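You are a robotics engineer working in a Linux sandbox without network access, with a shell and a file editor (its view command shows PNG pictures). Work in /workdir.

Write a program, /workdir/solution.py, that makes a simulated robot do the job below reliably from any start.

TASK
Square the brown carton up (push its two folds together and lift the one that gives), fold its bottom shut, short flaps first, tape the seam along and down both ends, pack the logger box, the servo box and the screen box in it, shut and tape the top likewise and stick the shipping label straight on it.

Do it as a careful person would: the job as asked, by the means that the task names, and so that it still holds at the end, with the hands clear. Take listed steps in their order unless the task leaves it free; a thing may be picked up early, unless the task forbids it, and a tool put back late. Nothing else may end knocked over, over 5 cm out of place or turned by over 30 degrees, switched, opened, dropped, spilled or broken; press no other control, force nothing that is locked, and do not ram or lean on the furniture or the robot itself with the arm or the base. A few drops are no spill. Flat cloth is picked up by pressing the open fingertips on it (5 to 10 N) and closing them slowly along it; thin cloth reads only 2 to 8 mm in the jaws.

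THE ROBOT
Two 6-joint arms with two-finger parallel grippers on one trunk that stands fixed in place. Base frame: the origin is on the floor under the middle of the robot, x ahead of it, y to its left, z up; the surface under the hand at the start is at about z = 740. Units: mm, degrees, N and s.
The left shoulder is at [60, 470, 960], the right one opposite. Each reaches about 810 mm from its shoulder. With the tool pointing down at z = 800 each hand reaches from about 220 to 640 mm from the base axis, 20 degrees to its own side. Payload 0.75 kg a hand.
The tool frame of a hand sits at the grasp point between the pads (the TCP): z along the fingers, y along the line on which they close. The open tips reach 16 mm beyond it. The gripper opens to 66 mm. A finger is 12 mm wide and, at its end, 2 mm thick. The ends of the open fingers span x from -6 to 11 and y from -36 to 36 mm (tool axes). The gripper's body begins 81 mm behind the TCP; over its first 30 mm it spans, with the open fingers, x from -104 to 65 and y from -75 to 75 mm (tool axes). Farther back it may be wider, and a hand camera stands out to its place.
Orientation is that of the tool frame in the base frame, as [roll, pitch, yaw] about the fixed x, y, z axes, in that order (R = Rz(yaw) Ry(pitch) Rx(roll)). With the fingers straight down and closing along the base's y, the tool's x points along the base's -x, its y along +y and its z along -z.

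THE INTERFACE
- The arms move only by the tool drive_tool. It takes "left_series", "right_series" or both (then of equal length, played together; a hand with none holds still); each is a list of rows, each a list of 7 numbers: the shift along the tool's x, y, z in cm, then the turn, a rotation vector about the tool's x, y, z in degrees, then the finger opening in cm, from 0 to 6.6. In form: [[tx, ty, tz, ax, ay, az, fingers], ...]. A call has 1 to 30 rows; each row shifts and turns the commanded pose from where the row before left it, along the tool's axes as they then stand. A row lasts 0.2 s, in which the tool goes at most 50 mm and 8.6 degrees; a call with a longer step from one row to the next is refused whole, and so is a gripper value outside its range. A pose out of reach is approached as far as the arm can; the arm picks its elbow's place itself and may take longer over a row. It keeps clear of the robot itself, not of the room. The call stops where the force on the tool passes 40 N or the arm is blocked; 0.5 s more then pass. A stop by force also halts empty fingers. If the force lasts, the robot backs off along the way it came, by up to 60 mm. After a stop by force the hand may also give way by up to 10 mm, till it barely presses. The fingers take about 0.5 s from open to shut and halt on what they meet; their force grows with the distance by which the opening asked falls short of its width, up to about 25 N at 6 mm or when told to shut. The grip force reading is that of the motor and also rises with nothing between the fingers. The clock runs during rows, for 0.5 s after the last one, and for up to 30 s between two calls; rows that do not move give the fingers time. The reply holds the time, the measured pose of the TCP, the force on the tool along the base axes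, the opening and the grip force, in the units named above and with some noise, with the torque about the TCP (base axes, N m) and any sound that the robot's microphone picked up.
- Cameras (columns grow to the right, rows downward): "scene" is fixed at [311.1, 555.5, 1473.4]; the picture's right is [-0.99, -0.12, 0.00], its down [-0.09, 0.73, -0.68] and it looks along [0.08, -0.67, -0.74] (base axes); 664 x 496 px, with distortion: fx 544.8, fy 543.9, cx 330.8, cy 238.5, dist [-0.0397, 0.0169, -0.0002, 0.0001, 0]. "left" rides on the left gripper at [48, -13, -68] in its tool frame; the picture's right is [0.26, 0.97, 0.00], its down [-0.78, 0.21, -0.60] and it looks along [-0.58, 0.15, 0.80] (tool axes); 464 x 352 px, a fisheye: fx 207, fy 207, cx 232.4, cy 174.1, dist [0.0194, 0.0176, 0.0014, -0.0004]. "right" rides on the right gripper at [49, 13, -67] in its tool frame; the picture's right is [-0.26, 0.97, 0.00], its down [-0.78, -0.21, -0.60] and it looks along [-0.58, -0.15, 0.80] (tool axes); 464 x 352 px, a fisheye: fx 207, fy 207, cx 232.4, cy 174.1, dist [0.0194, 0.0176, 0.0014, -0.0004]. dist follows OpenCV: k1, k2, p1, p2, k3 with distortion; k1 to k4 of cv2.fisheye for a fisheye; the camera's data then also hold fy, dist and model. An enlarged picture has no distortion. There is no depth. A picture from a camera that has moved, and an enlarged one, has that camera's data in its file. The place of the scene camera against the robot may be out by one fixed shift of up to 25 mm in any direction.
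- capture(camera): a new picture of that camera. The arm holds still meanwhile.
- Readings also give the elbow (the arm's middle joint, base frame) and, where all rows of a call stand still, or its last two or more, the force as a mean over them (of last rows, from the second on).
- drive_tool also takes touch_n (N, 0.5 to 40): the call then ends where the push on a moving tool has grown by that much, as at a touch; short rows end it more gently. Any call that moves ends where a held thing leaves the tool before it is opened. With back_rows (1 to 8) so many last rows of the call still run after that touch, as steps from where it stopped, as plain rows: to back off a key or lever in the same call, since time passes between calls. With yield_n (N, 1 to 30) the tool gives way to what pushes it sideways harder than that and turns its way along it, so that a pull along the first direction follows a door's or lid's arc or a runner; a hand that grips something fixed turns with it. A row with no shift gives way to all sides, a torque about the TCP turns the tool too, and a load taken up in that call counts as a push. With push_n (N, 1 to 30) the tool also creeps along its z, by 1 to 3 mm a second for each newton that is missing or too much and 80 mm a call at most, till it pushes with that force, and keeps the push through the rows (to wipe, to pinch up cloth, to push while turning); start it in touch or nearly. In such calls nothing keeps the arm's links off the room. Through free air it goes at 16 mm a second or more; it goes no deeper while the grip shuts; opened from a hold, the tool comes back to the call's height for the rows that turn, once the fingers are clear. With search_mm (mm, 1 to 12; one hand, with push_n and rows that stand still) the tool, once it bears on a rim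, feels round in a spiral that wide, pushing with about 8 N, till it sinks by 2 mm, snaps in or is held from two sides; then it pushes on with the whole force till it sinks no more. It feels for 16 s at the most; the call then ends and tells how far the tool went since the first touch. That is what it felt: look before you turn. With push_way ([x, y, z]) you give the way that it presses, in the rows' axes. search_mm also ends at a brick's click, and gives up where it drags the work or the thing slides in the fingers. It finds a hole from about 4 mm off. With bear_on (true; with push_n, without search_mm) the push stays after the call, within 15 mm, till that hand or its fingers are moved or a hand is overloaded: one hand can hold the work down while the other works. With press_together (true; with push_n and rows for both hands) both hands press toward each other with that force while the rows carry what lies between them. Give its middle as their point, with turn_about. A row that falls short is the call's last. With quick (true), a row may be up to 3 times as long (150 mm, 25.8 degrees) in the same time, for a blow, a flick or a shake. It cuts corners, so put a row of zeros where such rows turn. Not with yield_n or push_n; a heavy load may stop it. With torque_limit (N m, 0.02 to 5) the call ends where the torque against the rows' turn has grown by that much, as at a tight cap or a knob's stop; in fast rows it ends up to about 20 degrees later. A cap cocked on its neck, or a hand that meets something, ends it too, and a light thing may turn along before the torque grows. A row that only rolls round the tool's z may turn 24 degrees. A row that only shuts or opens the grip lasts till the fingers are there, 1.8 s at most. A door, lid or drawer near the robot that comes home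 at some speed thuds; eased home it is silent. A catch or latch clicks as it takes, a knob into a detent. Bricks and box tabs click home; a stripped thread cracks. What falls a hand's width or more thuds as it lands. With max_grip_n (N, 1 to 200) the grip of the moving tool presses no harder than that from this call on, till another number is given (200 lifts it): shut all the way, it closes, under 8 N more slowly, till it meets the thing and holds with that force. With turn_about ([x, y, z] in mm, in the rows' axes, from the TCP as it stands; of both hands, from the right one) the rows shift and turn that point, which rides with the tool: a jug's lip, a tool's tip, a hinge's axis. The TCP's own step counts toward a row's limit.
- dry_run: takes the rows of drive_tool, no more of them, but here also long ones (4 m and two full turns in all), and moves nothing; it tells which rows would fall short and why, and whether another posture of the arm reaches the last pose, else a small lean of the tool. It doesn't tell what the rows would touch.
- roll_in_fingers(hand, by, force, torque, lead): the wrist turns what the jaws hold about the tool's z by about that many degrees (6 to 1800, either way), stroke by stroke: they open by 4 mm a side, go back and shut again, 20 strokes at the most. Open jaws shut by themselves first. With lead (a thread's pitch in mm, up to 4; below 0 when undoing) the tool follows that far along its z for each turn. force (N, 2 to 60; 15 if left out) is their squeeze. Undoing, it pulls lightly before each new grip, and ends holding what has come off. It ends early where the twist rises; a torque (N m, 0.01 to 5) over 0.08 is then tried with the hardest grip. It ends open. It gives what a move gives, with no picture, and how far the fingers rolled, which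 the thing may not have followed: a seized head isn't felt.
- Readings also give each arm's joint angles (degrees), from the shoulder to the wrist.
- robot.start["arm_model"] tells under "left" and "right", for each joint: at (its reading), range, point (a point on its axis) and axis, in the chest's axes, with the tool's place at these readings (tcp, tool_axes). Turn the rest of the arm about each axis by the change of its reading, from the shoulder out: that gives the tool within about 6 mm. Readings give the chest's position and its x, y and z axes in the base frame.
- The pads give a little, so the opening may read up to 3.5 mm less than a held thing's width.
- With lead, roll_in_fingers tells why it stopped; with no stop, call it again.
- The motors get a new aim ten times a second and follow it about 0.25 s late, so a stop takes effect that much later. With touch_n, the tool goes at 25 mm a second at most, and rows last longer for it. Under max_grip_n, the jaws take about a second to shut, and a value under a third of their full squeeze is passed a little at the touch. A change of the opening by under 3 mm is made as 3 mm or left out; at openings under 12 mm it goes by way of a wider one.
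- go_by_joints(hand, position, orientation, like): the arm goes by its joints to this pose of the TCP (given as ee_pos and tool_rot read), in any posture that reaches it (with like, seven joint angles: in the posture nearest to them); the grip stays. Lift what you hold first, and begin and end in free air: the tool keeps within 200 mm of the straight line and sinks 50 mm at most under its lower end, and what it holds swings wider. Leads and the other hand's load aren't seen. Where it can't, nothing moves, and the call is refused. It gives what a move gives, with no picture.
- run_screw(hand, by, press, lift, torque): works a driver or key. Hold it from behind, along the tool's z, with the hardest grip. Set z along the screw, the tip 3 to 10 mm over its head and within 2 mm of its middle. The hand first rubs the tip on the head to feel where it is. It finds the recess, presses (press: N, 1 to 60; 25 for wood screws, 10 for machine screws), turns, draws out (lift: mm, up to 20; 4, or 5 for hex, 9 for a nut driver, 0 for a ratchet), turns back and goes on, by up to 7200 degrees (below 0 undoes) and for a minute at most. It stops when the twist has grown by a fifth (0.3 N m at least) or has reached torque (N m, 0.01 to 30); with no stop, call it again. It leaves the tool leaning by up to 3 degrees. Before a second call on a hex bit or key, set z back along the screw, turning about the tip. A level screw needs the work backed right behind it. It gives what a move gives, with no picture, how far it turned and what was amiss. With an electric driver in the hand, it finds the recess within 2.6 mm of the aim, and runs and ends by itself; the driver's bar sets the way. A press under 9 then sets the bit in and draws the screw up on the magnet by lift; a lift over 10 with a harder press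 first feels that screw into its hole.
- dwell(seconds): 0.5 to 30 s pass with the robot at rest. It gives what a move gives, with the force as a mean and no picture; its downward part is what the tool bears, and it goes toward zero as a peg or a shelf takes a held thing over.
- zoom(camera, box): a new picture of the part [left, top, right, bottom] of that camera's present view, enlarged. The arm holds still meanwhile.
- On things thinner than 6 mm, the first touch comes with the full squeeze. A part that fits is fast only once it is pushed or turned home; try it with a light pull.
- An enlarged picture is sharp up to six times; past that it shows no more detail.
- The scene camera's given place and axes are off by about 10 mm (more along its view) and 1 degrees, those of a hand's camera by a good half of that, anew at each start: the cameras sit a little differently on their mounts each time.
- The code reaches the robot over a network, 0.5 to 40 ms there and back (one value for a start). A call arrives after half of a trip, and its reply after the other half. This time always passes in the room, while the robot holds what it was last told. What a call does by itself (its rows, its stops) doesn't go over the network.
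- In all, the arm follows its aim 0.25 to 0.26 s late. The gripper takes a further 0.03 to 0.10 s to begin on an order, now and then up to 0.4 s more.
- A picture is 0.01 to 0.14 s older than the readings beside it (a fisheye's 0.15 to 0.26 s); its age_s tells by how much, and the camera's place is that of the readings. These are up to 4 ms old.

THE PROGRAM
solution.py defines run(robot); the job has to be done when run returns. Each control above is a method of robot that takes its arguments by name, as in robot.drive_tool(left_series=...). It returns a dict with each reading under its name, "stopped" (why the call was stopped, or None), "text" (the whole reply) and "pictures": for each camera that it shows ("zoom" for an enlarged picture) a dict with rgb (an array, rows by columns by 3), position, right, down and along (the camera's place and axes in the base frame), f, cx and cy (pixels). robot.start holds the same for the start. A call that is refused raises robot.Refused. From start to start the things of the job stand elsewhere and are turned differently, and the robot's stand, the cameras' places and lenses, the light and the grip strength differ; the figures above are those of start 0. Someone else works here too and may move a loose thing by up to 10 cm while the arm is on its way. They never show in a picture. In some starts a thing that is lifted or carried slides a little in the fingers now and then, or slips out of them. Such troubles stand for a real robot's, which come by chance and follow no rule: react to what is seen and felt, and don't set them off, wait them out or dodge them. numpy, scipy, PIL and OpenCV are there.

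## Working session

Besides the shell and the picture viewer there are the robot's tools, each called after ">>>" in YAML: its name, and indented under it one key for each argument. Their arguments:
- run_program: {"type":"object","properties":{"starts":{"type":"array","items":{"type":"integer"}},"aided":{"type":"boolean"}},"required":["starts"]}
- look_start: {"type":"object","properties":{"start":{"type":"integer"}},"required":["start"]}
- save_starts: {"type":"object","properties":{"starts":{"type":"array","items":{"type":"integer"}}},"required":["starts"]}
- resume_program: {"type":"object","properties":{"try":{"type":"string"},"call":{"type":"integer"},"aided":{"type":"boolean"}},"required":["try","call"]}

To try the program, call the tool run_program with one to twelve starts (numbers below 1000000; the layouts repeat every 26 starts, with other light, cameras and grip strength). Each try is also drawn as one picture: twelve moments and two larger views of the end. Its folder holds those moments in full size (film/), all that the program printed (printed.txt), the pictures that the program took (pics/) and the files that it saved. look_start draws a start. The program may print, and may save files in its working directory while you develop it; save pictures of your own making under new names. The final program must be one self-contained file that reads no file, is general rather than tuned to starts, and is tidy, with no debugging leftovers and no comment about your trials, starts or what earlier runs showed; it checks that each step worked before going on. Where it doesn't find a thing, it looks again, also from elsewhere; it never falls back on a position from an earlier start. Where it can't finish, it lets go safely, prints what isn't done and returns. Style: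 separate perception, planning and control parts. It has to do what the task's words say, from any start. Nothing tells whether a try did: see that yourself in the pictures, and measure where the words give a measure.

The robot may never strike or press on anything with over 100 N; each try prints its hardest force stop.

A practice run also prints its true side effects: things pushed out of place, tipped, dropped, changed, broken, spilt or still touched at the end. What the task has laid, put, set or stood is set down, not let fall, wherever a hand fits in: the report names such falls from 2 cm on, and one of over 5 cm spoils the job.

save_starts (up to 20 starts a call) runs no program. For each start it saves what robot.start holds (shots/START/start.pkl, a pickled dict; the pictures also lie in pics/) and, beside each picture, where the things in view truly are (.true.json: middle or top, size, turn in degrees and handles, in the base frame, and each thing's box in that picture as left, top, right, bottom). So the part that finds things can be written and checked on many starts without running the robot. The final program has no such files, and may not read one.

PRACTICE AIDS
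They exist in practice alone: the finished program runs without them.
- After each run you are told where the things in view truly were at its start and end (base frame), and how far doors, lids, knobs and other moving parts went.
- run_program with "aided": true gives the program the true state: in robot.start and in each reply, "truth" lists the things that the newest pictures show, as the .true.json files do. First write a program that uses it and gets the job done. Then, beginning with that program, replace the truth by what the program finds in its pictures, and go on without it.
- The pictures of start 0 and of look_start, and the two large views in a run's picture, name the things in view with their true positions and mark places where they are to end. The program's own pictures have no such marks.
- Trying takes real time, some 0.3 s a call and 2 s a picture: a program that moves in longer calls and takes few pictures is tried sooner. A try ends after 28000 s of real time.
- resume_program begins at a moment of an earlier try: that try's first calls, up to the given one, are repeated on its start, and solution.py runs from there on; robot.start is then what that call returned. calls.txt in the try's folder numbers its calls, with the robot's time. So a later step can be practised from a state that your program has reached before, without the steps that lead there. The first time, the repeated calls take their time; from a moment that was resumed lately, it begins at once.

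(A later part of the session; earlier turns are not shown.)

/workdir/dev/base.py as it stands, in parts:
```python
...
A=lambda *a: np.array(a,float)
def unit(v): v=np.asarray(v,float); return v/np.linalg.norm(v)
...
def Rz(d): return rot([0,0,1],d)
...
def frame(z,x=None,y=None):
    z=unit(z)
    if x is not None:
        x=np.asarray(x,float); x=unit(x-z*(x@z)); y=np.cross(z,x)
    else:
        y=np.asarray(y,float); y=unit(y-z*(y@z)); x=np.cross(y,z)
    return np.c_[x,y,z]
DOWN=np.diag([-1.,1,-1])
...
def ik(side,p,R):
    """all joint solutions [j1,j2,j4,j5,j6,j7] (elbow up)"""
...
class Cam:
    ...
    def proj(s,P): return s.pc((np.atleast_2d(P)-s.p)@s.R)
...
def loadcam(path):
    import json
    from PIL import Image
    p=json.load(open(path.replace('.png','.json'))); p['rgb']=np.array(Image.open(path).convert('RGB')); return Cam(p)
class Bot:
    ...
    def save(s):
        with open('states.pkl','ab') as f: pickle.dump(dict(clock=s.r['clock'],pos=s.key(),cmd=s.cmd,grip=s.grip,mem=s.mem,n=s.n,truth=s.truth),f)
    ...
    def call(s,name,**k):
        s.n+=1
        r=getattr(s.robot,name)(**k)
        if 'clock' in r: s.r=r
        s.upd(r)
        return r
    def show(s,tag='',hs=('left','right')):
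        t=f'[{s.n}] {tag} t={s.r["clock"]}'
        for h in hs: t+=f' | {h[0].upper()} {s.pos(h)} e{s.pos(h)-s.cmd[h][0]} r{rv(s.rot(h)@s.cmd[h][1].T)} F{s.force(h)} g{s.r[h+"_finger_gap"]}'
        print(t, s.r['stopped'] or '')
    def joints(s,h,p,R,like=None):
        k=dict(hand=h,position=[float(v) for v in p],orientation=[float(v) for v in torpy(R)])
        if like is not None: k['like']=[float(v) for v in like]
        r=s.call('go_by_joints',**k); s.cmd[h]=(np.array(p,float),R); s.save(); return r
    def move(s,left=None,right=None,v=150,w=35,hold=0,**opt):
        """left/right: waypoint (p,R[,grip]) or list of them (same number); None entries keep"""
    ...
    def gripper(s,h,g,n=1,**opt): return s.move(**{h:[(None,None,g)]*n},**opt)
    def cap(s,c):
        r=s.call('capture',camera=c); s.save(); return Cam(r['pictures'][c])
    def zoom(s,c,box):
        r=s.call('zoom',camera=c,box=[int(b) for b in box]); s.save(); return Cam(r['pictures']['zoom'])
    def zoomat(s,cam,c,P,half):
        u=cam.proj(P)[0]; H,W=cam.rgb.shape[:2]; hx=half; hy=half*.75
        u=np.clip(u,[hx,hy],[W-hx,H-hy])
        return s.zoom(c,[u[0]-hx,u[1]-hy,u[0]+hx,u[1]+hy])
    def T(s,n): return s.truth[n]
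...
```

View /workdir/tmp/m.png

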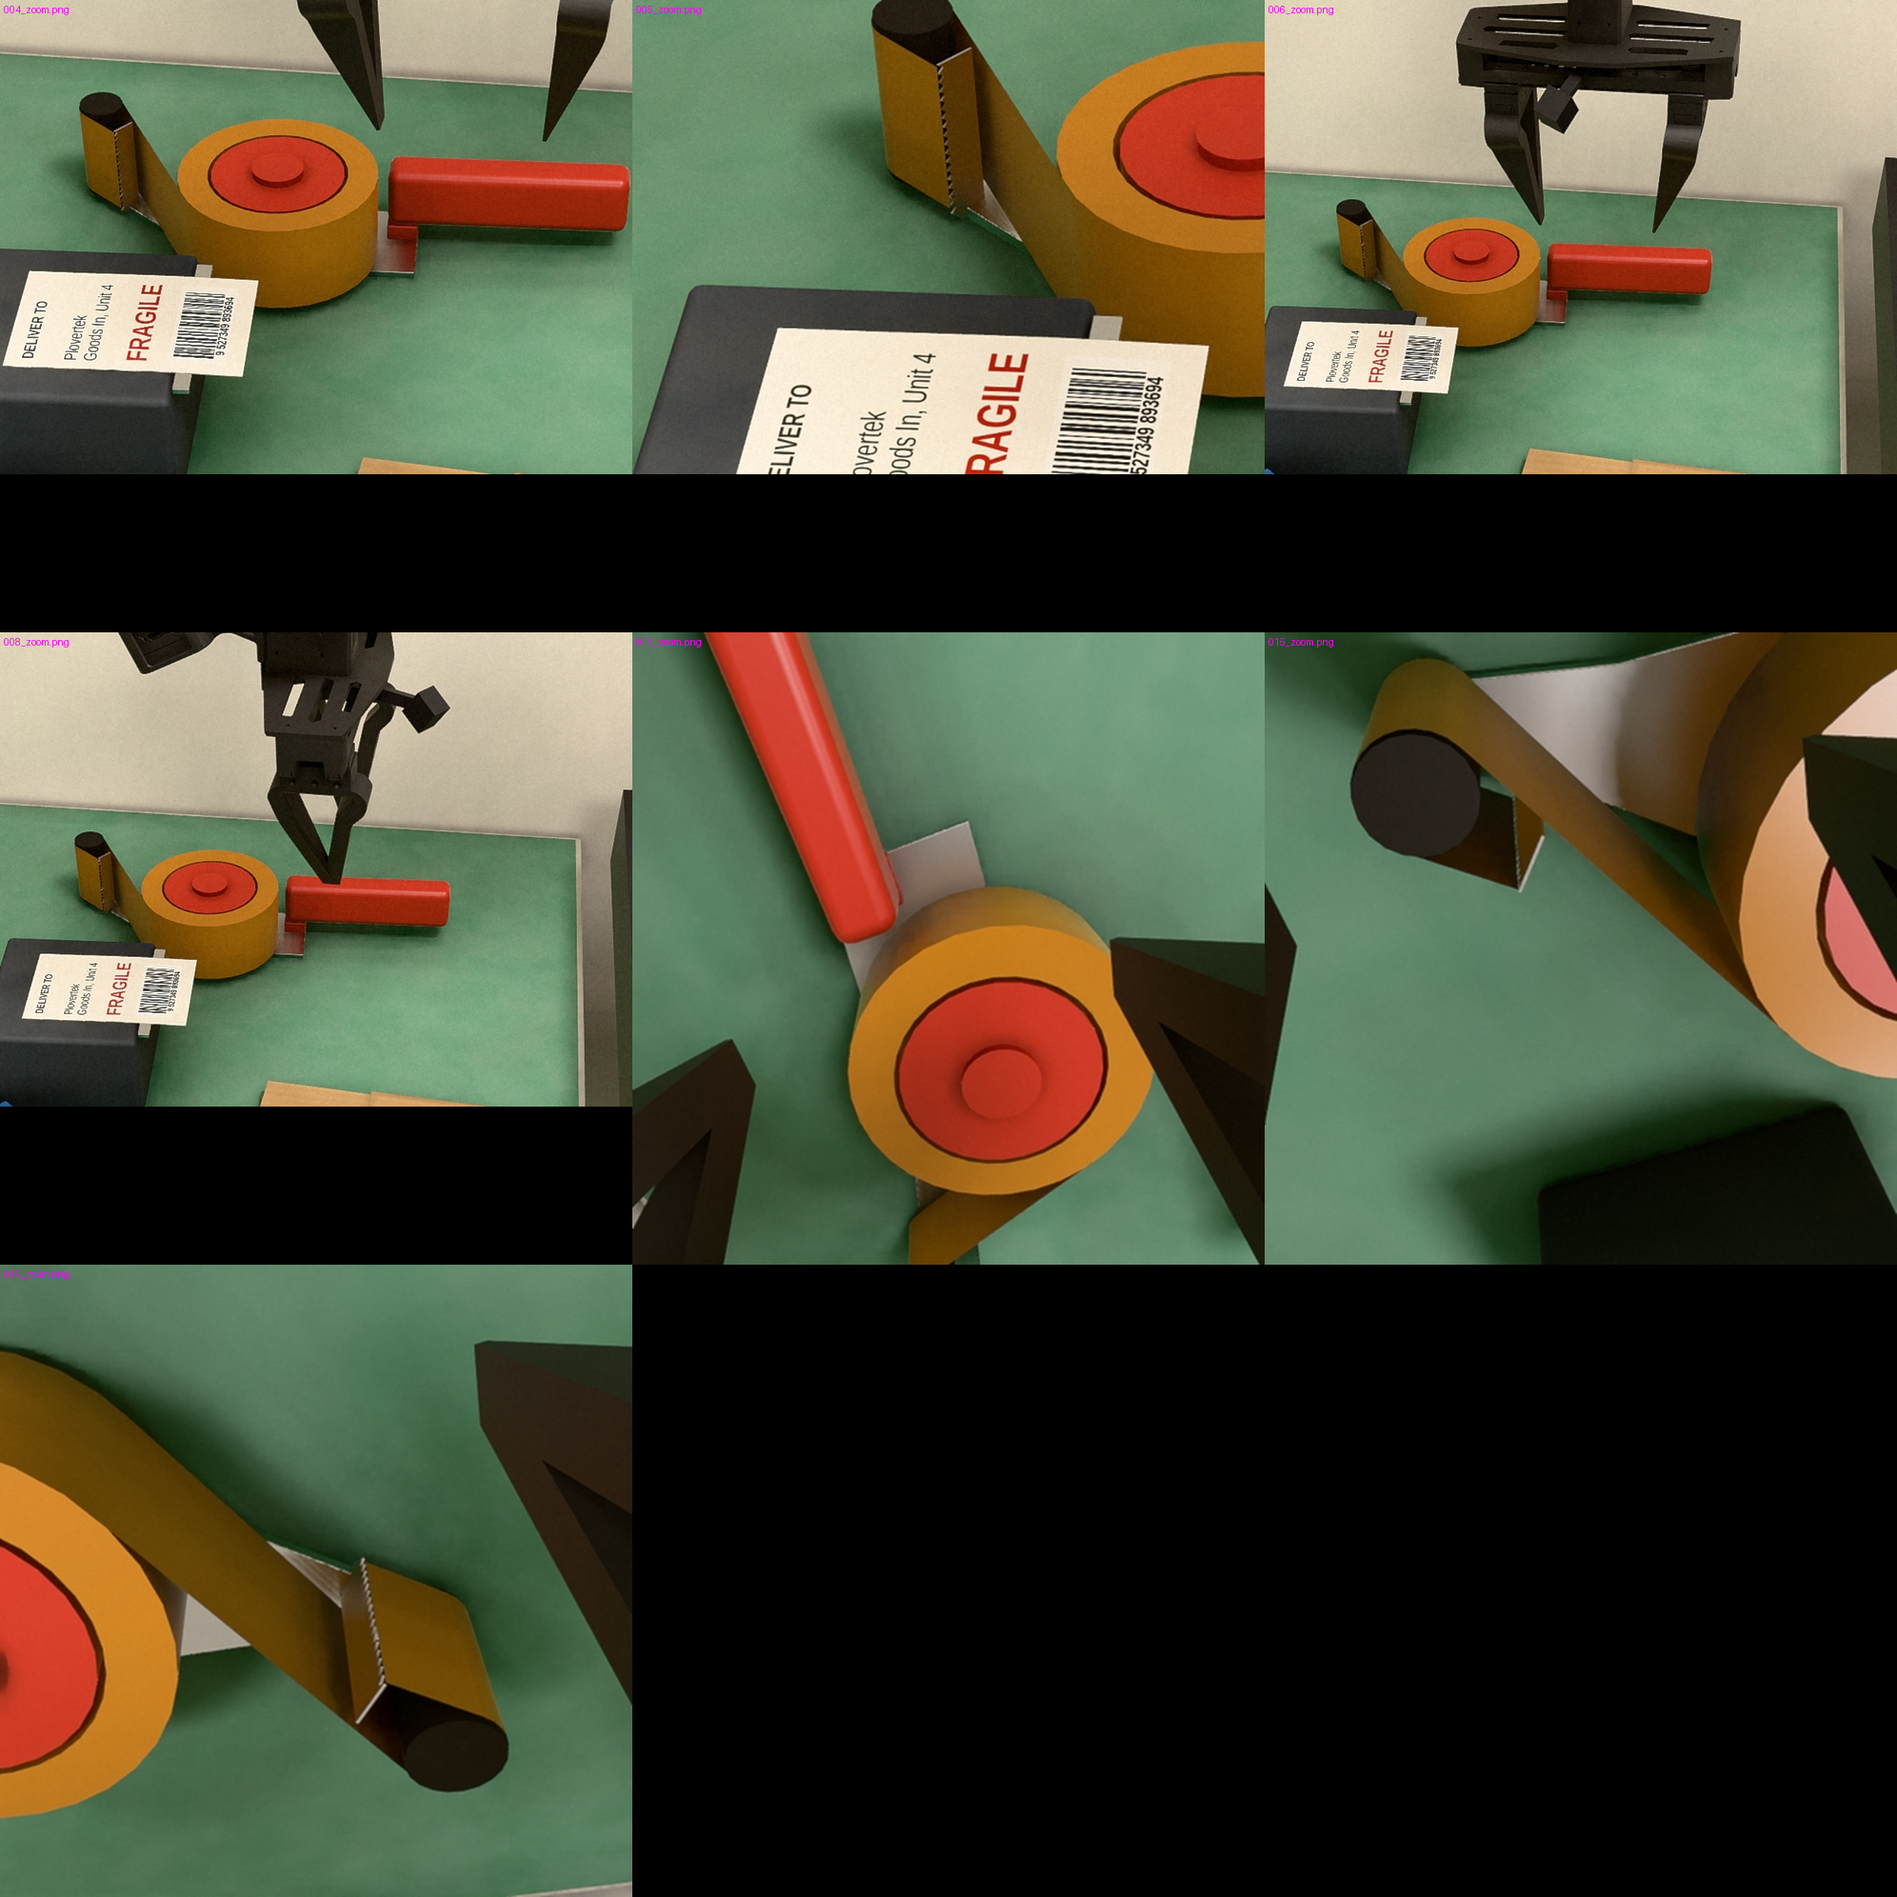

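```bash
cd /workdir; cat > dev/ortho.py <<'E'
from base import *
from PIL import Image
def ortho(cam,c,yaw,z,ext,res=2,grid=20):
    x0,x1,y0,y1=ext
    X,Y=np.meshgrid(np.arange(x0,x1,1/res),np.arange(y1,y0,-1/res))
    P=np.c_[X.ravel(),Y.ravel(),0*X.ravel()]@Rz(yaw).T+A(c[0],c[1],z)
    uv=cam.proj(P).astype(np.float32)
    im=cv2.remap(cam.rgb,uv[:,0].reshape(X.shape),uv[:,1].reshape(X.shape),cv2.INTER_LINEAR)
    im=np.ascontiguousarray(im)
    if grid:
        ov=im.copy()
        for x in range(int(np.ceil(x0/grid))*grid,int(x1),grid):
            cv2.line(ov,(int((x-x0)*res),0),(int((x-x0)*res),im.shape[0]),(255,255,255),1); cv2.putText(im,str(x),(int((x-x0)*res),12),0,.4,(0,0,255))
        for y in range(int(np.ceil(y0/grid))*grid,int(y1),grid):
            cv2.line(ov,(0,int((y1-y)*res)),(im.shape[1],int((y1-y)*res)),(255,255,255),1); cv2.putText(im,str(y),(0,int((y1-y)*res)),0,.4,(0,0,255))
        im=cv2.addWeighted(im,.7,ov,.3,0)
    return im
E
cd dev; python3 - <<'E'
from ortho import *
import glob
fs=sorted(glob.glob('../runs/005_start0/pics/*zoom.png')); print(fs)
ims=[ortho(loadcam(f),(458,-501),3,794,(-190,190,-90,90),res=2.5) for f in (fs[0],fs[4],fs[5],fs[6])]
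Image.fromarray(np.vstack([np.hstack(ims[:2]),np.hstack(ims[2:])])).save('../tmp/m.png')
E
```

```text
['../runs/005_start0/pics/004_zoom.png', '../runs/005_start0/pics/005_zoom.png', '../runs/005_start0/pics/006_zoom.png', '../runs/005_start0/pics/008_zoom.png', '../runs/005_start0/pics/011_zoom.png', '../runs/005_start0/pics/015_zoom.png', '../runs/005_start0/pics/018_zoom.png']
```

View /workdir/tmp/m.png

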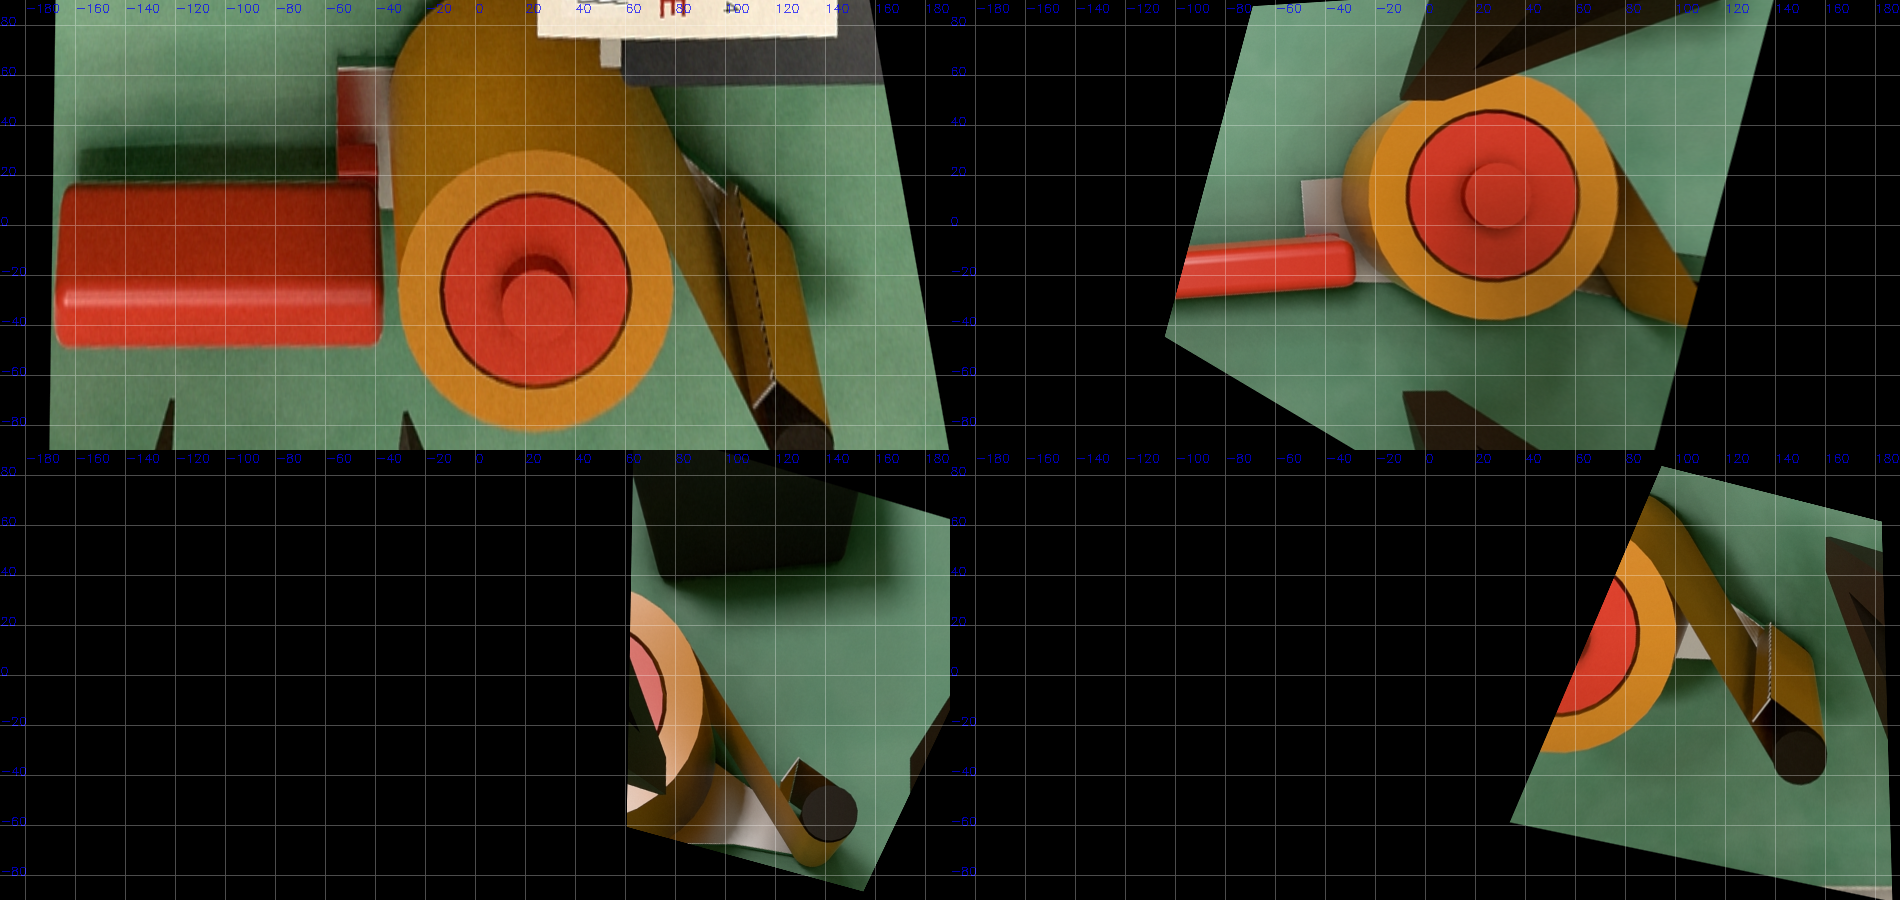

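```bash
cd /workdir; cat > solution.py <<'E'
import sys; sys.path.insert(0,'/workdir/dev')
from base import *
def run(robot):
    b=Bot(robot)
    b.joints('left',A(300,350,1050),DOWN)
    for h,xy in (('right',(260,-400)),('right',(470,-250)),('left',(300,150)),('left',(440,120))):
        b.joints(h,A(*xy,850),DOWN); b.gripper(h,0)
        b.move(**{h:(A(*xy,785),None)}); b.show('pre',[h])
        for z in range(775,725,-5):
            b.move(**{h:(A(*xy,z),None)},hold=0); b.show(f'z{z}',[h])
            if b.r['stopped']: break
        b.cap(h)
        b.move(**{h:(A(*xy,785),None)}); b.show('up',[h])
        b.move(**{h:(A(*xy,778),None)}); b.show('dn',[h])
        b.move(**{h:(A(*xy,730),None)},touch_n=6,v=25); b.show('touch',[h])
        b.move(**{h:(None,None)},hold=2); b.show('still',[h])
        b.move(**{h:(A(*xy,850),None)}); b.show('up',[h])
E
```

```text
(no output)
```

>>> run_program:
  starts: [0]

```text
start 0: the program ran to its end; ended at 59 s after 66 calls; force stops 4, the hardest at 58 N; side effects: none; picture: runs/006_start0/film.png
truly, at the start (base frame, mm): brown carton middle [324.0, -44.0, 742.0], turned -94.0 degrees; logger box middle [542.0, 143.0, 760.0], turned -27.0 degrees; brown carton inside top [284.0, -41.0, 818.0], turned -94.0 degrees; servo box middle [605.0, -196.0, 757.0], turned 141.0 degrees; screen box middle [520.0, -31.0, 755.0], turned 75.0 degrees; shipping label middle [539.0, -321.0, 815.0], turned -87.0 degrees; brown carton back top flap middle [396.0, -200.0, 751.0], turned to 0.0 degrees (shut 90.0, open 0.0); brown carton back wall middle [312.0, -194.0, 751.0], turned to 178.0 degrees (shut 90.0, open 0.0); brown carton back bottom flap middle [229.0, -187.0, 751.0], turned to 0.0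 degrees (shut 90.0, open 0.0); brown carton front top flap middle [407.0, -51.0, 742.0], turned to 0.0 degrees (shut 90.0, open 0.0); label feeder middle [565.0, -320.0, 777.0], turned -87.0 degrees; brown carton left top flap middle [406.0, -15.0, 748.0], turned to 0.0 degrees (shut 90.0, open 0.0); brown carton left wall middle [327.0, -9.0, 748.0], turned to 2.0 degrees (shut 90.0, open 0.0); brown carton front bottom flap middle [240.0, -38.0, 742.0], turned to 0.0 degrees (shut 90.0, open 0.0); brown carton left bottom flap middle [247.0, -3.0, 748.0], turned to 0.0 degrees (shut 90.0, open 0.0); red tape gun middle [458.0, -501.0, 769.0], turned 3.0 degrees
truly, at the end (base frame, mm): brown carton middle [324.0, -44.0, 742.0], turned -94.0 degrees; logger box middle [542.0, 143.0, 760.0], turned -27.0 degrees; servo box middle [605.0, -196.0, 757.0], turned 141.0 degrees; screen box middle [520.0, -31.0, 755.0], turned 75.0 degrees; shipping label middle [539.0, -321.0, 815.0], turned -87.0 degrees; brown carton back top flap middle [396.0, -200.0, 751.0], turned to 0.0 degrees (shut 90.0, open 0.0); label feeder middle [565.0, -320.0, 777.0], turned -87.0 degrees; brown carton left top flap middle [406.0, -15.0, 748.0], turned to 0.0 degrees (shut 90.0, open 0.0); brown carton back wall middle [312.0, -194.0, 751.0], turned to 178.0 degrees (shut 90.0, open 0.0); brown carton left wall middle [327.0, -9.0, 748.0], turned to 2.0 degrees (shut 90.0, open 0.0); brown carton front top flap middle [407.0, -51.0, 742.0], turned to 0.0 degrees (shut 90.0, open 0.0); brown carton left bottom flap middle [247.0, -3.0, 748.0], turned to 0.0 degrees (shut 90.0, open 0.0); red tape gun middle [458.0, -501.0, 769.0], turned 3.0 degrees; brown carton back bottom flap middle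 [229.0, -187.0, 751.0], turned to 0.0 degrees (shut 90.0, open 0.0); yellow cloth middle [577.0, 343.0, 763.0], its own corners [[670.0, 352.0, 741.0], [631.0, 289.0, 741.0], [522.0, 301.0, 741.0], [547.0, 438.0, 750.0]], 22% lying open; carton leaflet middle [792.0, 33.0, 873.0], turned -89.0 degrees
truly, parts that move: brown carton back top flap turns from 90 (shut) to 0 (open) degrees: 0 at the start, 0 to 0 on the way, 0 at the end; brown carton back wall turns from 90 (shut) to 0 (open) degrees: 178 at the start, 178 to 178 on the way, 178 at the end; brown carton back bottom flap turns from 90 (shut) to 0 (open) degrees: 0 at the start, 0 to 0 on the way, 0 at the end; brown carton front top flap turns from 90 (shut) to 0 (open) degrees: 0 at the start, 0 to 0 on the way, 0 at the end; brown carton left top flap turns from 90 (shut) to 0 (open) degrees: 0 at the start, 0 to 0 on the way, 0 at the end; brown carton left wall turns from 90 (shut) to 0 (open) degrees: 2 at the start, 2 to 2 on the way, 2 at the end; brown carton front bottom flap turns from 90 (shut) to 0 (open) degrees: 0 at the start, 0 to 0 on the way, 0 at the end; brown carton left bottom flap turns from 90 (shut) to 0 (open) degrees: 0 at the start, 0 to 0 on the way, 0 at the end
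line, as far along as the tool got
[47] touch t=42.7 | L [299.6 151.2 755.7] e[0. 0. 0.] r[0. 0. 0.] F[-0.8  0.4  0.2] g0.0 stopped in row 7 (left hand): the force on the tool changed by as much as was asked; the commanded pose now lies on the row's line, as far along as the tool got
[48] still t=43.8 | L [299.8 151.3 755.7] e[0.2 0.1 0. ] r[ 0.   0.1 -0. ] F[-1.6  1.4 -1. ] g0.0 
[49] up t=45.1 | L [298.1 154.2 843.2] e[-1.9  4.2 -6.8] r[ 0.9  0.7 -0. ] F[-0.5  1.6 -7.4] g0.0 
[52] pre t=48.3 | L [438.  122.  782.3] e[-2.   2.  -2.7] r[0.4 0.5 0.1] F[ 3.4 -1.8  3.9] g0.0 
[53] z775 t=49.0 | L [437.8 122.3 771.4] e[-2.2  2.3 -3.6] r[0.4 0.6 0.1] F[ 2.2 -2.4  4.7] g0.0 
[54] z770 t=49.7 | L [437.6 122.3 766.9] e[-2.4  2.3 -3.1] r[0.4 0.6 0.1] F[ 1.1 -1.3  4.2] g0.0 
[55] z765 t=50.4 | L [437.6 122.5 761.3] e[-2.4  2.5 -3.7] r[0.5 0.6 0.1] F[ 1.4 -0.3  5.3] g0.0 
[56] z760 t=51.1 | L [436.8 123.3 755.7] e[-3.2  3.3 -4.3] r[0.7 0.9 0.1] F[-4.   2.4  5.7] g0.1 
[57] z755 t=51.8 | L [436.9 123.  755.6] e[-3.1  3.   0.6] r[ 0.6  0.8 -0. ] F[-6.8  7.7 14.5] g0.8 
[58] z750 t=52.5 | L [437.  123.  755.5] e[-3.   3.   5.5] r[ 0.6  0.8 -0. ] F[-12.5  11.4  22. ] g0.8 
[59] z745 t=53.2 | L [437.1 122.9 755.4] e[-2.9  2.9 10.4] r[ 0.6  0.7 -0. ] F[-8.2  8.6 30.7] g0.8 
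STOP stopped in row 1 (left hand): the force on the tool passed its limit at 44 N (the readings are from after the stop); the commanded pose is now the measured one
[60] z740 t=54.4 | L [436.8 123.  755.6] e[0. 0. 0.] r[0. 0. 0.] F[-0.2  1.5  3.5] g0.8 stopped in row 1 (left hand): the force on the tool passed its limit at 44 N (the readings are from after the stop); the commanded pose is now the measured one
[62] up t=55.1 | L [436.5 123.6 772.3] e[ -3.5   3.6 -12.7] r[ 0.7  0.7 -0. ] F[-0.5  0.6 -7.7] g0.0 
[63] dn t=55.8 | L [437.3 122.8 773.5] e[-2.7  2.8 -4.5] r[ 0.5  0.5 -0. ] F[-4.1  4.2 -1. ] g0.0 
STOP stopped in row 5 (left hand): the force on the tool changed by as much as was asked; the commanded pose now lies on the row's line, as far along as the tool got
[64] touch t=57.2 | L [438.6 121.4 763.7] e[0. 0. 0.] r[0. 0. 0.] F[ 2.2 -2.2 -4.9] g0.0 stopped in row 5 (left hand): the force on the tool changed by as much as was asked; the commanded pose now lies on the row's line, as far along as the tool got
[65] still t=58.3 | L [438.7 121.4 763.9] e[0.1 0.  0.2] r[0. 0. 0.] F[ 0.9 -1.5 -4. ] g0.0 
[66] up t=59.4 | L [437.9 122.4 842.3] e[-2.1  2.4 -7.7] r[ 0.5  0.5 -0. ] F[ 1.   0.2 -6.1] g0.0
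```

```bash
cd /workdir; grep -v STOP runs/006_start0/printed.txt | head -44 | cut -c1-110
```

```text
[4] pre t=5.7 | R [ 260.2 -400.2  785.6] e[ 0.2 -0.2  0.6] r[-0.1 -0.1 -0. ] F[2.4 0.4 4.8] g0.0 
[5] z775 t=6.4 | R [ 260.4 -400.3  774.5] e[ 0.4 -0.3 -0.5] r[-0.1 -0.   0. ] F[2.1 0.1 4.5] g0.0 
[6] z770 t=7.1 | R [ 260.6 -400.   769.8] e[ 0.6  0.  -0.2] r[-0.1 -0.2 -0. ] F[2.9 0.5 5.9] g0.0 
[7] z765 t=7.8 | R [ 260.8 -400.2  765. ] e[ 0.8 -0.2  0. ] r[-0.1 -0.2 -0. ] F[ 3.  -0.1  5.4] g0.0 
[8] z760 t=8.5 | R [ 260.3 -400.3  760.5] e[ 0.3 -0.3  0.5] r[-0.1 -0.1 -0. ] F[2.3 0.1 4.2] g0.0 
[9] z755 t=9.2 | R [ 260.1 -400.6  756.1] e[ 0.1 -0.6  1.1] r[-0.2 -0.   0. ] F[-0.4 -0.5 15.7] g0.0 
[10] z750 t=10.2 | R [ 259.4 -401.1  756.2] e[0. 0. 0.] r[0. 0. 0.] F[-1.3 -0.4  3.8] g0.0 stopped in row 1 (r
[12] up t=10.9 | R [ 256.2 -401.3  780.5] e[-3.8 -1.3 -4.5] r[-0.3  0.6  0. ] F[-1.4 -1.7 -7.4] g0.0 
[13] dn t=11.6 | R [ 258.9 -399.8  778. ] e[-1.1  0.2  0. ] r[-0.  -0.1 -0. ] F[-4.1 -2.1  5. ] g0.0 
[14] touch t=13.5 | R [ 259.7 -399.6  756.1] e[0. 0. 0.] r[0. 0. 0.] F[-2.6 -0.1  2.8] g0.0 stopped in row 7 (
[15] still t=14.6 | R [ 259.7 -399.6  756.2] e[0.  0.  0.1] r[0. 0. 0.] F[-2.4 -1.1  2.7] g0.0 
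[16] up t=15.9 | R [ 256.  -401.8  844.7] e[-4.  -1.8 -5.3] r[-0.4  0.8  0.1] F[-0.1 -0.9 -7.8] g0.0 
[19] pre t=19.5 | R [ 469.8 -251.4  783.7] e[-0.2 -1.4 -1.3] r[-0.3  0.4 -0.1] F[2.5 1.2 3.5] g0.0 
[20] z775 t=20.2 | R [ 470.  -251.8  773.6] e[ 0.  -1.8 -1.4] r[-0.2  0.3 -0.1] F[2.3 1.1 4.6] g0.0 
[21] z770 t=20.9 | R [ 469.7 -251.7  768.6] e[-0.3 -1.7 -1.4] r[-0.3  0.3 -0.1] F[2.5 2.1 4.4] g0.0 
[22] z765 t=21.6 | R [ 469.9 -251.6  763.5] e[-0.1 -1.6 -1.5] r[-0.3  0.3 -0.1] F[2.  1.6 4.7] g0.0 
[23] z760 t=22.4 | R [ 469.5 -251.6  758.1] e[-0.5 -1.6 -1.9] r[-0.3  0.4 -0.1] F[ 1.7 -0.1  2.5] g0.0 
[24] z755 t=23.1 | R [ 469.7 -251.5  756.3] e[-0.3 -1.5  1.3] r[-0.2  0.3 -0.1] F[ 0.8 -0.1 10.1] g0.0 
[25] z750 t=23.8 | R [ 469.9 -251.5  756.1] e[-0.1 -1.5  6.1] r[-0.2  0.2 -0.1] F[-1.1 -1.2 20.7] g0.0 
[26] z745 t=24.5 | R [ 470.  -251.5  756. ] e[ 0.  -1.5 11. ] r[-0.1  0.2 -0.1] F[-9.1 -4.8 30.7] g0.0 
[27] z740 t=25.6 | R [ 469.7 -251.6  756.4] e[0. 0. 0.] r[0. 0. 0.] F[-1.6  0.3  3.8] g0.0 stopped in row 1 (r
[29] up t=26.3 | R [ 466.1 -253.8  773.4] e[ -3.9  -3.8 -11.6] r[-0.6  1.1  0. ] F[ 0.3 -0.6 -6.4] g0.0 
[30] dn t=27.0 | R [ 467.6 -252.8  773.4] e[-2.4 -2.8 -4.6] r[-0.3  0.7  0. ] F[-0.3  0.3 -3. ] g0.0 
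[31] touch t=28.3 | R [ 469.9 -251.5  771.6] e[0. 0. 0.] r[0. 0. 0.] F[ 2.3  1.  -2.9] g0.0 stopped in row 4 (
[32] still t=29.4 | R [ 469.9 -251.4  771.7] e[0.  0.1 0.1] r[0. 0. 0.] F[-0.4  0.2 -1. ] g0.0 
[33] up t=30.5 | R [ 465.4 -252.8  839. ] e[ -4.6  -2.8 -11. ] r[-0.6  1.1  0. ] F[-0.8 -0.3 -7.6] g0.0 
[36] pre t=34.1 | L [298.6 151.  784. ] e[-1.4  1.  -1. ] r[ 0.3  0.3 -0.2] F[ 1.6 -1.7  4.5] g0.0 
[37] z775 t=34.8 | L [298.8 150.8 773.6] e[-1.2  0.8 -1.4] r[ 0.4  0.4 -0.2] F[ 2.2 -1.9  4.2] g0.0 
[38] z770 t=35.5 | L [298.5 151.1 768. ] e[-1.5  1.1 -2. ] r[ 0.4  0.4 -0.2] F[ 0.3 -0.3  5.1] g0.0 
[39] z765 t=36.2 | L [298.8 150.8 762.5] e[-1.2  0.8 -2.5] r[ 0.4  0.4 -0.2] F[ 0.5 -1.   3.7] g0.0 
[40] z760 t=36.9 | L [298.6 151.1 757. ] e[-1.4  1.1 -3. ] r[ 0.5  0.4 -0.2] F[-0.2 -0.1  4.9] g0.0 
[41] z755 t=37.6 | L [298.5 151.2 755.7] e[-1.5  1.2  0.7] r[ 0.5  0.4 -0.2] F[-1.2  2.2 15.2] g0.0 
[42] z750 t=38.3 | L [298.6 151.2 755.6] e[-1.4  1.2  5.6] r[ 0.4  0.4 -0.2] F[-4.9  6.2 27.3] g0.0 
[43] z745 t=39.3 | L [298.2 148.9 755.9] e[0. 0. 0.] r[0. 0. 0.] F[ 1.6 -2.4 -0.3] g0.0 stopped in row 1 (left
[45] up t=40.0 | L [297.4 153.1 777.9] e[-2.6  3.1 -7.1] r[0.8 0.6 0.1] F[ 2.2 -2.6 -7. ] g0.0 
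[46] dn t=40.7 | L [298.1 152.2 777.9] e[-1.9  2.2 -0.1] r[0.5 0.4 0.1] F[-0.1 -2.2 -0.6] g0.0 
[47] touch t=42.7 | L [299.6 151.2 755.7] e[0. 0. 0.] r[0. 0. 0.] F[-0.8  0.4  0.2] g0.0 stopped in row 7 (lef
[48] still t=43.8 | L [299.8 151.3 755.7] e[0.2 0.1 0. ] r[ 0.   0.1 -0. ] F[-1.6  1.4 -1. ] g0.0 
[49] up t=45.1 | L [298.1 154.2 843.2] e[-1.9  4.2 -6.8] r[ 0.9  0.7 -0. ] F[-0.5  1.6 -7.4] g0.0 
[52] pre t=48.3 | L [438.  122.  782.3] e[-2.   2.  -2.7] r[0.4 0.5 0.1] F[ 3.4 -1.8  3.9] g0.0 
[53] z775 t=49.0 | L [437.8 122.3 771.4] e[-2.2  2.3 -3.6] r[0.4 0.6 0.1] F[ 2.2 -2.4  4.7] g0.0 
[54] z770 t=49.7 | L [437.6 122.3 766.9] e[-2.4  2.3 -3.1] r[0.4 0.6 0.1] F[ 1.1 -1.3  4.2] g0.0 
[55] z765 t=50.4 | L [437.6 122.5 761.3] e[-2.4  2.5 -3.7] r[0.5 0.6 0.1] F[ 1.4 -0.3  5.3] g0.0 
[56] z760 t=51.1 | L [436.8 123.3 755.7] e[-3.2  3.3 -4.3] r[0.7 0.9 0.1] F[-4.   2.4  5.7] g0.1 
```

```bash
cd /workdir; cat > solution.py <<'E'
import sys; sys.path.insert(0,'/workdir/dev')
from base import *
def run(robot):
    b=Bot(robot); rng=np.random.default_rng(1)
    b.joints('left',A(300,350,1050),DOWN); b.joints('right',A(300,-400,1050),DOWN)
    sc=b.cap('scene')
    c=A(*b.T('brown carton back wall')['centre'])+A(0,75,0)
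    b.zoomat(sc,'scene',c,130)
    data=[]
    for h,s in (('left',1),('right',-1)):
        n=0
        while n<22:
            p=A(rng.uniform(260,480),c[1]+rng.uniform(-100,100)+s*60,rng.uniform(830,980))
            z=unit(A(rng.uniform(-.5,.5),rng.uniform(-.5,.5)-s*.3,-1))
            R=frame(z,x=Rz(rng.uniform(-130,130))@A(-1,0,0))
            q=ik(h,p,R)
            if not q: continue
            q=q[0]
            if abs(q[3])>100 or abs(q[5])>160 or q[4]>120 or q[4]<15 or q[2]<30 or q[1]>60: continue
            al=R@A(-.58,.15*s,.8); cp=p+R@A(48,-13*s,-68)
            if al@unit(c-cp)<.93: continue
            try: b.joints(h,p,R,like=[q[0],q[1],0,*q[2:]])
            except robot.Refused as e: print(e); continue
            b.move(**{h:(None,None)},hold=1)
            r=b.call('capture',camera=h); n+=1
            data.append(dict(h=h,r={k:v for k,v in b.r.items() if k not in('text','truth')},pic=r['pictures'][h]))
        b.joints(h,A(300,380*s,1050),DOWN)
    pickle.dump(dict(data=data,truth=b.truth,model=robot.start['arm_model']),open('calib.pkl','wb'))
E
```

```text
(no output)
```

>>> run_program:
  starts: [0,2,15]
  aided: true

```text
start 0: the program ran to its end; ended at 135 s after 138 calls; force stops 0; side effects: none; picture: runs/007_start0/film.png
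truly, at the start (base frame, mm): brown carton middle [324.0, -44.0, 742.0], turned -94.0 degrees; logger box middle [542.0, 143.0, 760.0], turned -27.0 degrees; brown carton inside top [284.0, -41.0, 818.0], turned -94.0 degrees; servo box middle [605.0, -196.0, 757.0], turned 141.0 degrees; screen box middle [520.0, -31.0, 755.0], turned 75.0 degrees; shipping label middle [539.0, -321.0, 815.0], turned -87.0 degrees; brown carton back top flap middle [396.0, -200.0, 751.0], turned to 0.0 degrees (shut 90.0, open 0.0); brown carton back wall middle [312.0, -194.0, 751.0], turned to 178.0 degrees (shut 90.0, open 0.0); brown carton back bottom flap middle [229.0, -187.0, 751.0], turned to 0.0 degrees (shut 90.0, open 0.0); brown carton front top flap middle [407.0, -51.0, 742.0], turned to 0.0 degrees (shut 90.0, open 0.0); label feeder middle [565.0, -320.0, 777.0], turned -87.0 degrees; brown carton left top flap middle [406.0, -15.0, 748.0], turned to 0.0 degrees (shut 90.0, open 0.0); brown carton left wall middle [327.0, -9.0, 748.0], turned to 2.0 degrees (shut 90.0, open 0.0); brown carton front bottom flap middle [240.0, -38.0, 742.0], turned to 0.0 degrees (shut 90.0, open 0.0); brown carton left bottom flap middle [247.0, -3.0, 748.0], turned to 0.0 degrees (shut 90.0, open 0.0); red tape gun middle [458.0, -501.0, 769.0], turned 3.0 degrees
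truly, at the end (base frame, mm): logger box middle [542.0, 143.0, 760.0], turned -27.0 degrees; brown carton inside top [284.0, -41.0, 818.0], turned -94.0 degrees; servo box middle [605.0, -196.0, 757.0], turned 141.0 degrees; screen box middle [520.0, -31.0, 755.0], turned 75.0 degrees; shipping label middle [539.0, -321.0, 815.0], turned -87.0 degrees; brown carton back wall middle [312.0, -194.0, 751.0], turned to 178.0 degrees (shut 90.0, open 0.0); red tape gun middle [458.0, -501.0, 769.0], turned 3.0 degrees; brown carton back top flap middle [396.0, -200.0, 751.0], turned to 0.0 degrees (shut 90.0, open 0.0); brown carton back bottom flap middle [229.0, -187.0, 751.0], turned to 0.0 degrees (shut 90.0, open 0.0); label feeder middle [565.0, -320.0, 777.0], turned -87.0 degrees; yellow cloth middle [577.0, 343.0, 763.0], its own corners [[670.0, 352.0, 741.0], [631.0, 289.0, 741.0], [522.0, 301.0, 741.0], [547.0, 438.0, 750.0]], 22% lying open
truly, parts that move: brown carton back top flap turns from 90 (shut) to 0 (open) degrees: 0 at the start, 0 to 0 on the way, 0 at the end; brown carton back wall turns from 90 (shut) to 0 (open) degrees: 178 at the start, 178 to 178 on the way, 178 at the end; brown carton back bottom flap turns from 90 (shut) to 0 (open) degrees: 0 at the start, 0 to 0 on the way, 0 at the end; brown carton front top flap turns from 90 (shut) to 0 (open) degrees: 0 at the start, 0 to 0 on the way, 0 at the end; brown carton left top flap turns from 90 (shut) to 0 (open) degrees: 0 at the start, 0 to 0 on the way, 0 at the end; brown carton left wall turns from 90 (shut) to 0 (open) degrees: 2 at the start, 2 to 2 on the way, 2 at the end; brown carton front bottom flap turns from 90 (shut) to 0 (open) degrees: 0 at the start, 0 to 0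 on the way, 0 at the end; brown carton left bottom flap turns from 90 (shut) to 0 (open) degrees: 0 at the start, 0 to 0 on the way, 0 at the end

start 2: the program ran to its end; ended at 126 s after 138 calls; force stops 0; side effects: none; picture: runs/007_start2/film.png
truly, at the start (base frame, mm): brown carton middle [377.0, -108.0, 742.0], turned -84.0 degrees; logger box middle [562.0, 185.0, 760.0], turned 179.0 degrees; brown carton inside top [338.0, -112.0, 818.0], turned -84.0 degrees; servo box middle [381.0, 85.0, 757.0], turned -163.0 degrees; screen box middle [584.0, -85.0, 755.0], turned -15.0 degrees; shipping label middle [630.0, -346.0, 815.0], turned -84.0 degrees; brown carton back wall middle [392.0, -257.0, 751.0], turned to 178.0 degrees (shut 90.0, open 0.0); brown carton back bottom flap middle [309.0, -265.0, 751.0], turned to 0.0 degrees (shut 90.0, open 0.0); brown carton back top flap middle [476.0, -248.0, 751.0], turned to 0.0 degrees (shut 90.0, open 0.0); brown carton left wall middle [374.0, -73.0, 748.0], turned to 2.0 degrees (shut 90.0, open 0.0); brown carton left bottom flap middle [294.0, -81.0, 748.0], turned to 0.0 degrees (shut 90.0, open 0.0); brown carton left top flap middle [454.0, -65.0, 748.0], turned to 0.0 degrees (shut 90.0, open 0.0); brown carton front bottom flap middle [294.0, -116.0, 742.0], turned to 0.0 degrees (shut 90.0, open 0.0); brown carton front top flap middle [461.0, -99.0, 742.0], turned to 0.0 degrees (shut 90.0, open 0.0); red tape gun middle [432.0, -519.0, 769.0], turned -2.0 degrees; label feeder middle [656.0, -343.0, 777.0], turned -84.0 degrees
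truly, at the end (base frame, mm): brown carton middle [377.0, -108.0, 742.0], turned -84.0 degrees; logger box middle [562.0, 185.0, 760.0], turned 179.0 degrees; brown carton inside top [338.0, -112.0, 818.0], turned -84.0 degrees; servo box middle [381.0, 85.0, 757.0], turned -163.0 degrees; screen box middle [584.0, -85.0, 755.0], turned -15.0 degrees; shipping label middle [630.0, -346.0, 815.0], turned -84.0 degrees; brown carton back bottom flap middle [309.0, -265.0, 751.0], turned to 0.0 degrees (shut 90.0, open 0.0); brown carton back wall middle [392.0, -257.0, 751.0], turned to 178.0 degrees (shut 90.0, open 0.0); red tape gun middle [432.0, -519.0, 769.0], turned -2.0 degrees; brown carton back top flap middle [476.0, -248.0, 751.0], turned to 0.0 degrees (shut 90.0, open 0.0); yellow cloth middle [577.0, 342.0, 763.0], its own corners [[670.0, 352.0, 741.0], [631.0, 289.0, 741.0], [522.0, 301.0, 741.0], [547.0, 438.0, 750.0]], 22% lying open; brown carton front bottom flap middle [294.0, -116.0, 742.0], turned to 0.0 degrees (shut 90.0, open 0.0); brown carton left bottom flap middle [294.0, -81.0, 748.0], turned to 0.0 degrees (shut 90.0, open 0.0); brown carton left wall middle [374.0, -73.0, 748.0], turned to 2.0 degrees (shut 90.0, open 0.0); brown carton front top flap middle [461.0, -99.0, 742.0], turned to 0.0 degrees (shut 90.0, open 0.0); label feeder middle [656.0, -343.0, 777.0], turned -84.0 degrees
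truly, parts that move: brown carton back wall turns from 90 (shut) to 0 (open) degrees: 178 at the start, 178 to 178 on the way, 178 at the end; brown carton back bottom flap turns from 90 (shut) to 0 (open) degrees: 0 at the start, 0 to 0 on the way, 0 at the end; brown carton back top flap turns from 90 (shut) to 0 (open) degrees: 0 at the start, 0 to 0 on the way, 0 at the end; brown carton left wall turns from 90 (shut) to 0 (open) degrees: 2 at the start, 2 to 2 on the way, 2 at the end; brown carton left bottom flap turns from 90 (shut) to 0 (open) degrees: 0 at the start, 0 to 0 on the way, 0 at the end; brown carton left top flap turns from 90 (shut) to 0 (open) degrees: 0 at the start, 0 to 0 on the way, 0 at the end; brown carton front bottom flap turns from 90 (shut) to 0 (open) degrees: 0 at the start, 0 to 0 on the way, 0 at the end; brown carton front top flap turns from 90 (shut) to 0 (open) degrees: 0 at the start, 0 to 0 on the way, 0 at the end

start 15: the program ran to its end; ended at 132 s after 138 calls; force stops 0; side effects: none; picture: runs/007_start15/film.png
truly, at the start (base frame, mm): brown carton middle [415.0, -55.0, 742.0], turned -90.0 degrees; logger box middle [383.0, 202.0, 760.0], turned 121.0 degrees; brown carton inside top [375.0, -55.0, 818.0], turned -90.0 degrees; servo box middle [609.0, 54.0, 757.0], turned 152.0 degrees; screen box middle [606.0, -82.0, 755.0], turned 96.0 degrees; shipping label middle [630.0, -280.0, 815.0], turned -90.0 degrees; brown carton back wall middle [415.0, -205.0, 751.0], turned to 178.0 degrees (shut 90.0, open 0.0); brown carton back top flap middle [499.0, -205.0, 751.0], turned to 0.0 degrees (shut 90.0, open 0.0); brown carton back bottom flap middle [331.0, -205.0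, 751.0], turned to 0.0 degrees (shut 90.0, open 0.0); red tape gun middle [449.0, -446.0, 769.0], turned 10.0 degrees; label feeder middle [656.0, -280.0, 777.0], turned -90.0 degrees; brown carton left bottom flap middle [335.0, -20.0, 748.0], turned to 0.0 degrees (shut 90.0, open 0.0); brown carton left wall middle [415.0, -20.0, 748.0], turned to 2.0 degrees (shut 90.0, open 0.0); brown carton front top flap middle [499.0, -55.0, 742.0], turned to 0.0 degrees (shut 90.0, open 0.0); brown carton front bottom flap middle [331.0, -55.0, 742.0], turned to 0.0 degrees (shut 90.0, open 0.0); brown carton left top flap middle [495.0, -20.0, 748.0], turned to 0.0 degrees (shut 90.0, open 0.0)
truly, at the end (base frame, mm): brown carton middle [415.0, -55.0, 742.0], turned -90.0 degrees; logger box middle [383.0, 202.0, 760.0], turned 121.0 degrees; brown carton inside top [375.0, -55.0, 818.0], turned -90.0 degrees; servo box middle [609.0, 54.0, 757.0], turned 152.0 degrees; screen box middle [606.0, -82.0, 755.0], turned 96.0 degrees; shipping label middle [630.0, -280.0, 815.0], turned -90.0 degrees; red tape gun middle [449.0, -446.0, 769.0], turned 10.0 degrees; brown carton back bottom flap middle [331.0, -205.0, 751.0], turned to 0.0 degrees (shut 90.0, open 0.0); brown carton back wall middle [415.0, -205.0, 751.0], turned to 178.0 degrees (shut 90.0, open 0.0); brown carton back top flap middle [499.0, -205.0, 751.0], turned to 0.0 degrees (shut 90.0, open 0.0); yellow cloth middle [627.0, 392.0, 763.0], its own corners [[720.0, 402.0, 741.0], [681.0, 339.0, 741.0], [572.0, 351.0, 741.0], [597.0, 488.0, 750.0]], 22% lying open; brown carton front bottom flap middle [331.0, -55.0, 742.0], turned to 0.0 degrees (shut 90.0, open 0.0)
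truly, parts that move: brown carton back wall turns from 90 (shut) to 0 (open) degrees: 178 at the start, 178 to 178 on the way, 178 at the end; brown carton back top flap turns from 90 (shut) to 0 (open) degrees: 0 at the start, 0 to 0 on the way, 0 at the end; brown carton back bottom flap turns from 90 (shut) to 0 (open) degrees: 0 at the start, 0 to 0 on the way, 0 at the end; brown carton left bottom flap turns from 90 (shut) to 0 (open) degrees: 0 at the start, 0 to 0 on the way, 0 at the end; brown carton left wall turns from 90 (shut) to 0 (open) degrees: 2 at the start, 2 to 2 on the way, 2 at the end; brown carton front top flap turns from 90 (shut) to 0 (open) degrees: 0 at the start, 0 to 0 on the way, 0 at the end; brown carton front bottom flap turns from 90 (shut) to 0 (open) degrees: 0 at the start, 0 to 0 on the way, 0 at the end; brown carton left top flap turns from 90 (shut) to 0 (open) degrees: 0 at the start, 0 to 0 on the way, 0 at the end
```

```bash
cd /workdir/dev; cat > ov.py <<'E'
from ortho import *
import sys
def flatsegs(T):
    n=['brown carton left top flap','brown carton left bottom flap','brown carton back top flap','brown carton back bottom flap']
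    c=A(*T['brown carton']['centre']); 
    a=A(*T['brown carton back wall']['pivot'])-A(*T['brown carton left wall']['centre'])
    u=unit([a[0],a[1],0]); v=np.cross([0,0,1],u)
    return c,u,v
def draw(cam,segs,im=None,k=2,col=(255,0,255)):
    if im is None: im=cv2.resize(cam.rgb,None,fx=k,fy=k,interpolation=cv2.INTER_CUBIC)
    for a,b in segs:
        P=np.linspace(a,b,12); uv=(cam.proj(P)+.5)*k-.5
        if np.abs(uv).max()<5000: cv2.polylines(im,[np.int32(uv*16)],False,col,1,cv2.LINE_AA,4)
    return im
def boxsegs(t):
    c=A(*t['centre']); R=Rz(t['yaw']); s=A(*t['size'])/2
    P=[c+R@(s*A(x,y,1)) for x,y in((1,1),(1,-1),(-1,-1),(-1,1))]
    return [(P[i],P[(i+1)%4]) for i in range(4)]
if __name__=='__main__':
    D=pickle.load(open('../runs/007_start15/calib.pkl','rb')); T=D['truth']; c,u,v=flatsegs(T)
    P=lambda a,b,z: A(*(c+a*u+b*v)[:2],z)
    segs=[(P(-110,-120,746),P(-110,120,746)),(P(260,-120,752),P(260,120,752)),(P(-110,120,744),P(260,120,752)),(P(-110,-120,744),P(260,-120,752)),(P(40,-120,752),P(40,120,752))]
    for n in('logger box','servo box','screen box','shipping label'): segs+=boxsegs(T[n])
    ims=[draw(Cam(D['data'][i]['pic']),segs,k=1.4) for i in (0,1,2,22,23,24)]
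    Image.fromarray(np.vstack([np.hstack(ims[:3]),np.hstack(ims[3:])])).save('../tmp/m.png')
E
python3 ov.py
```

```text
(no output)
```

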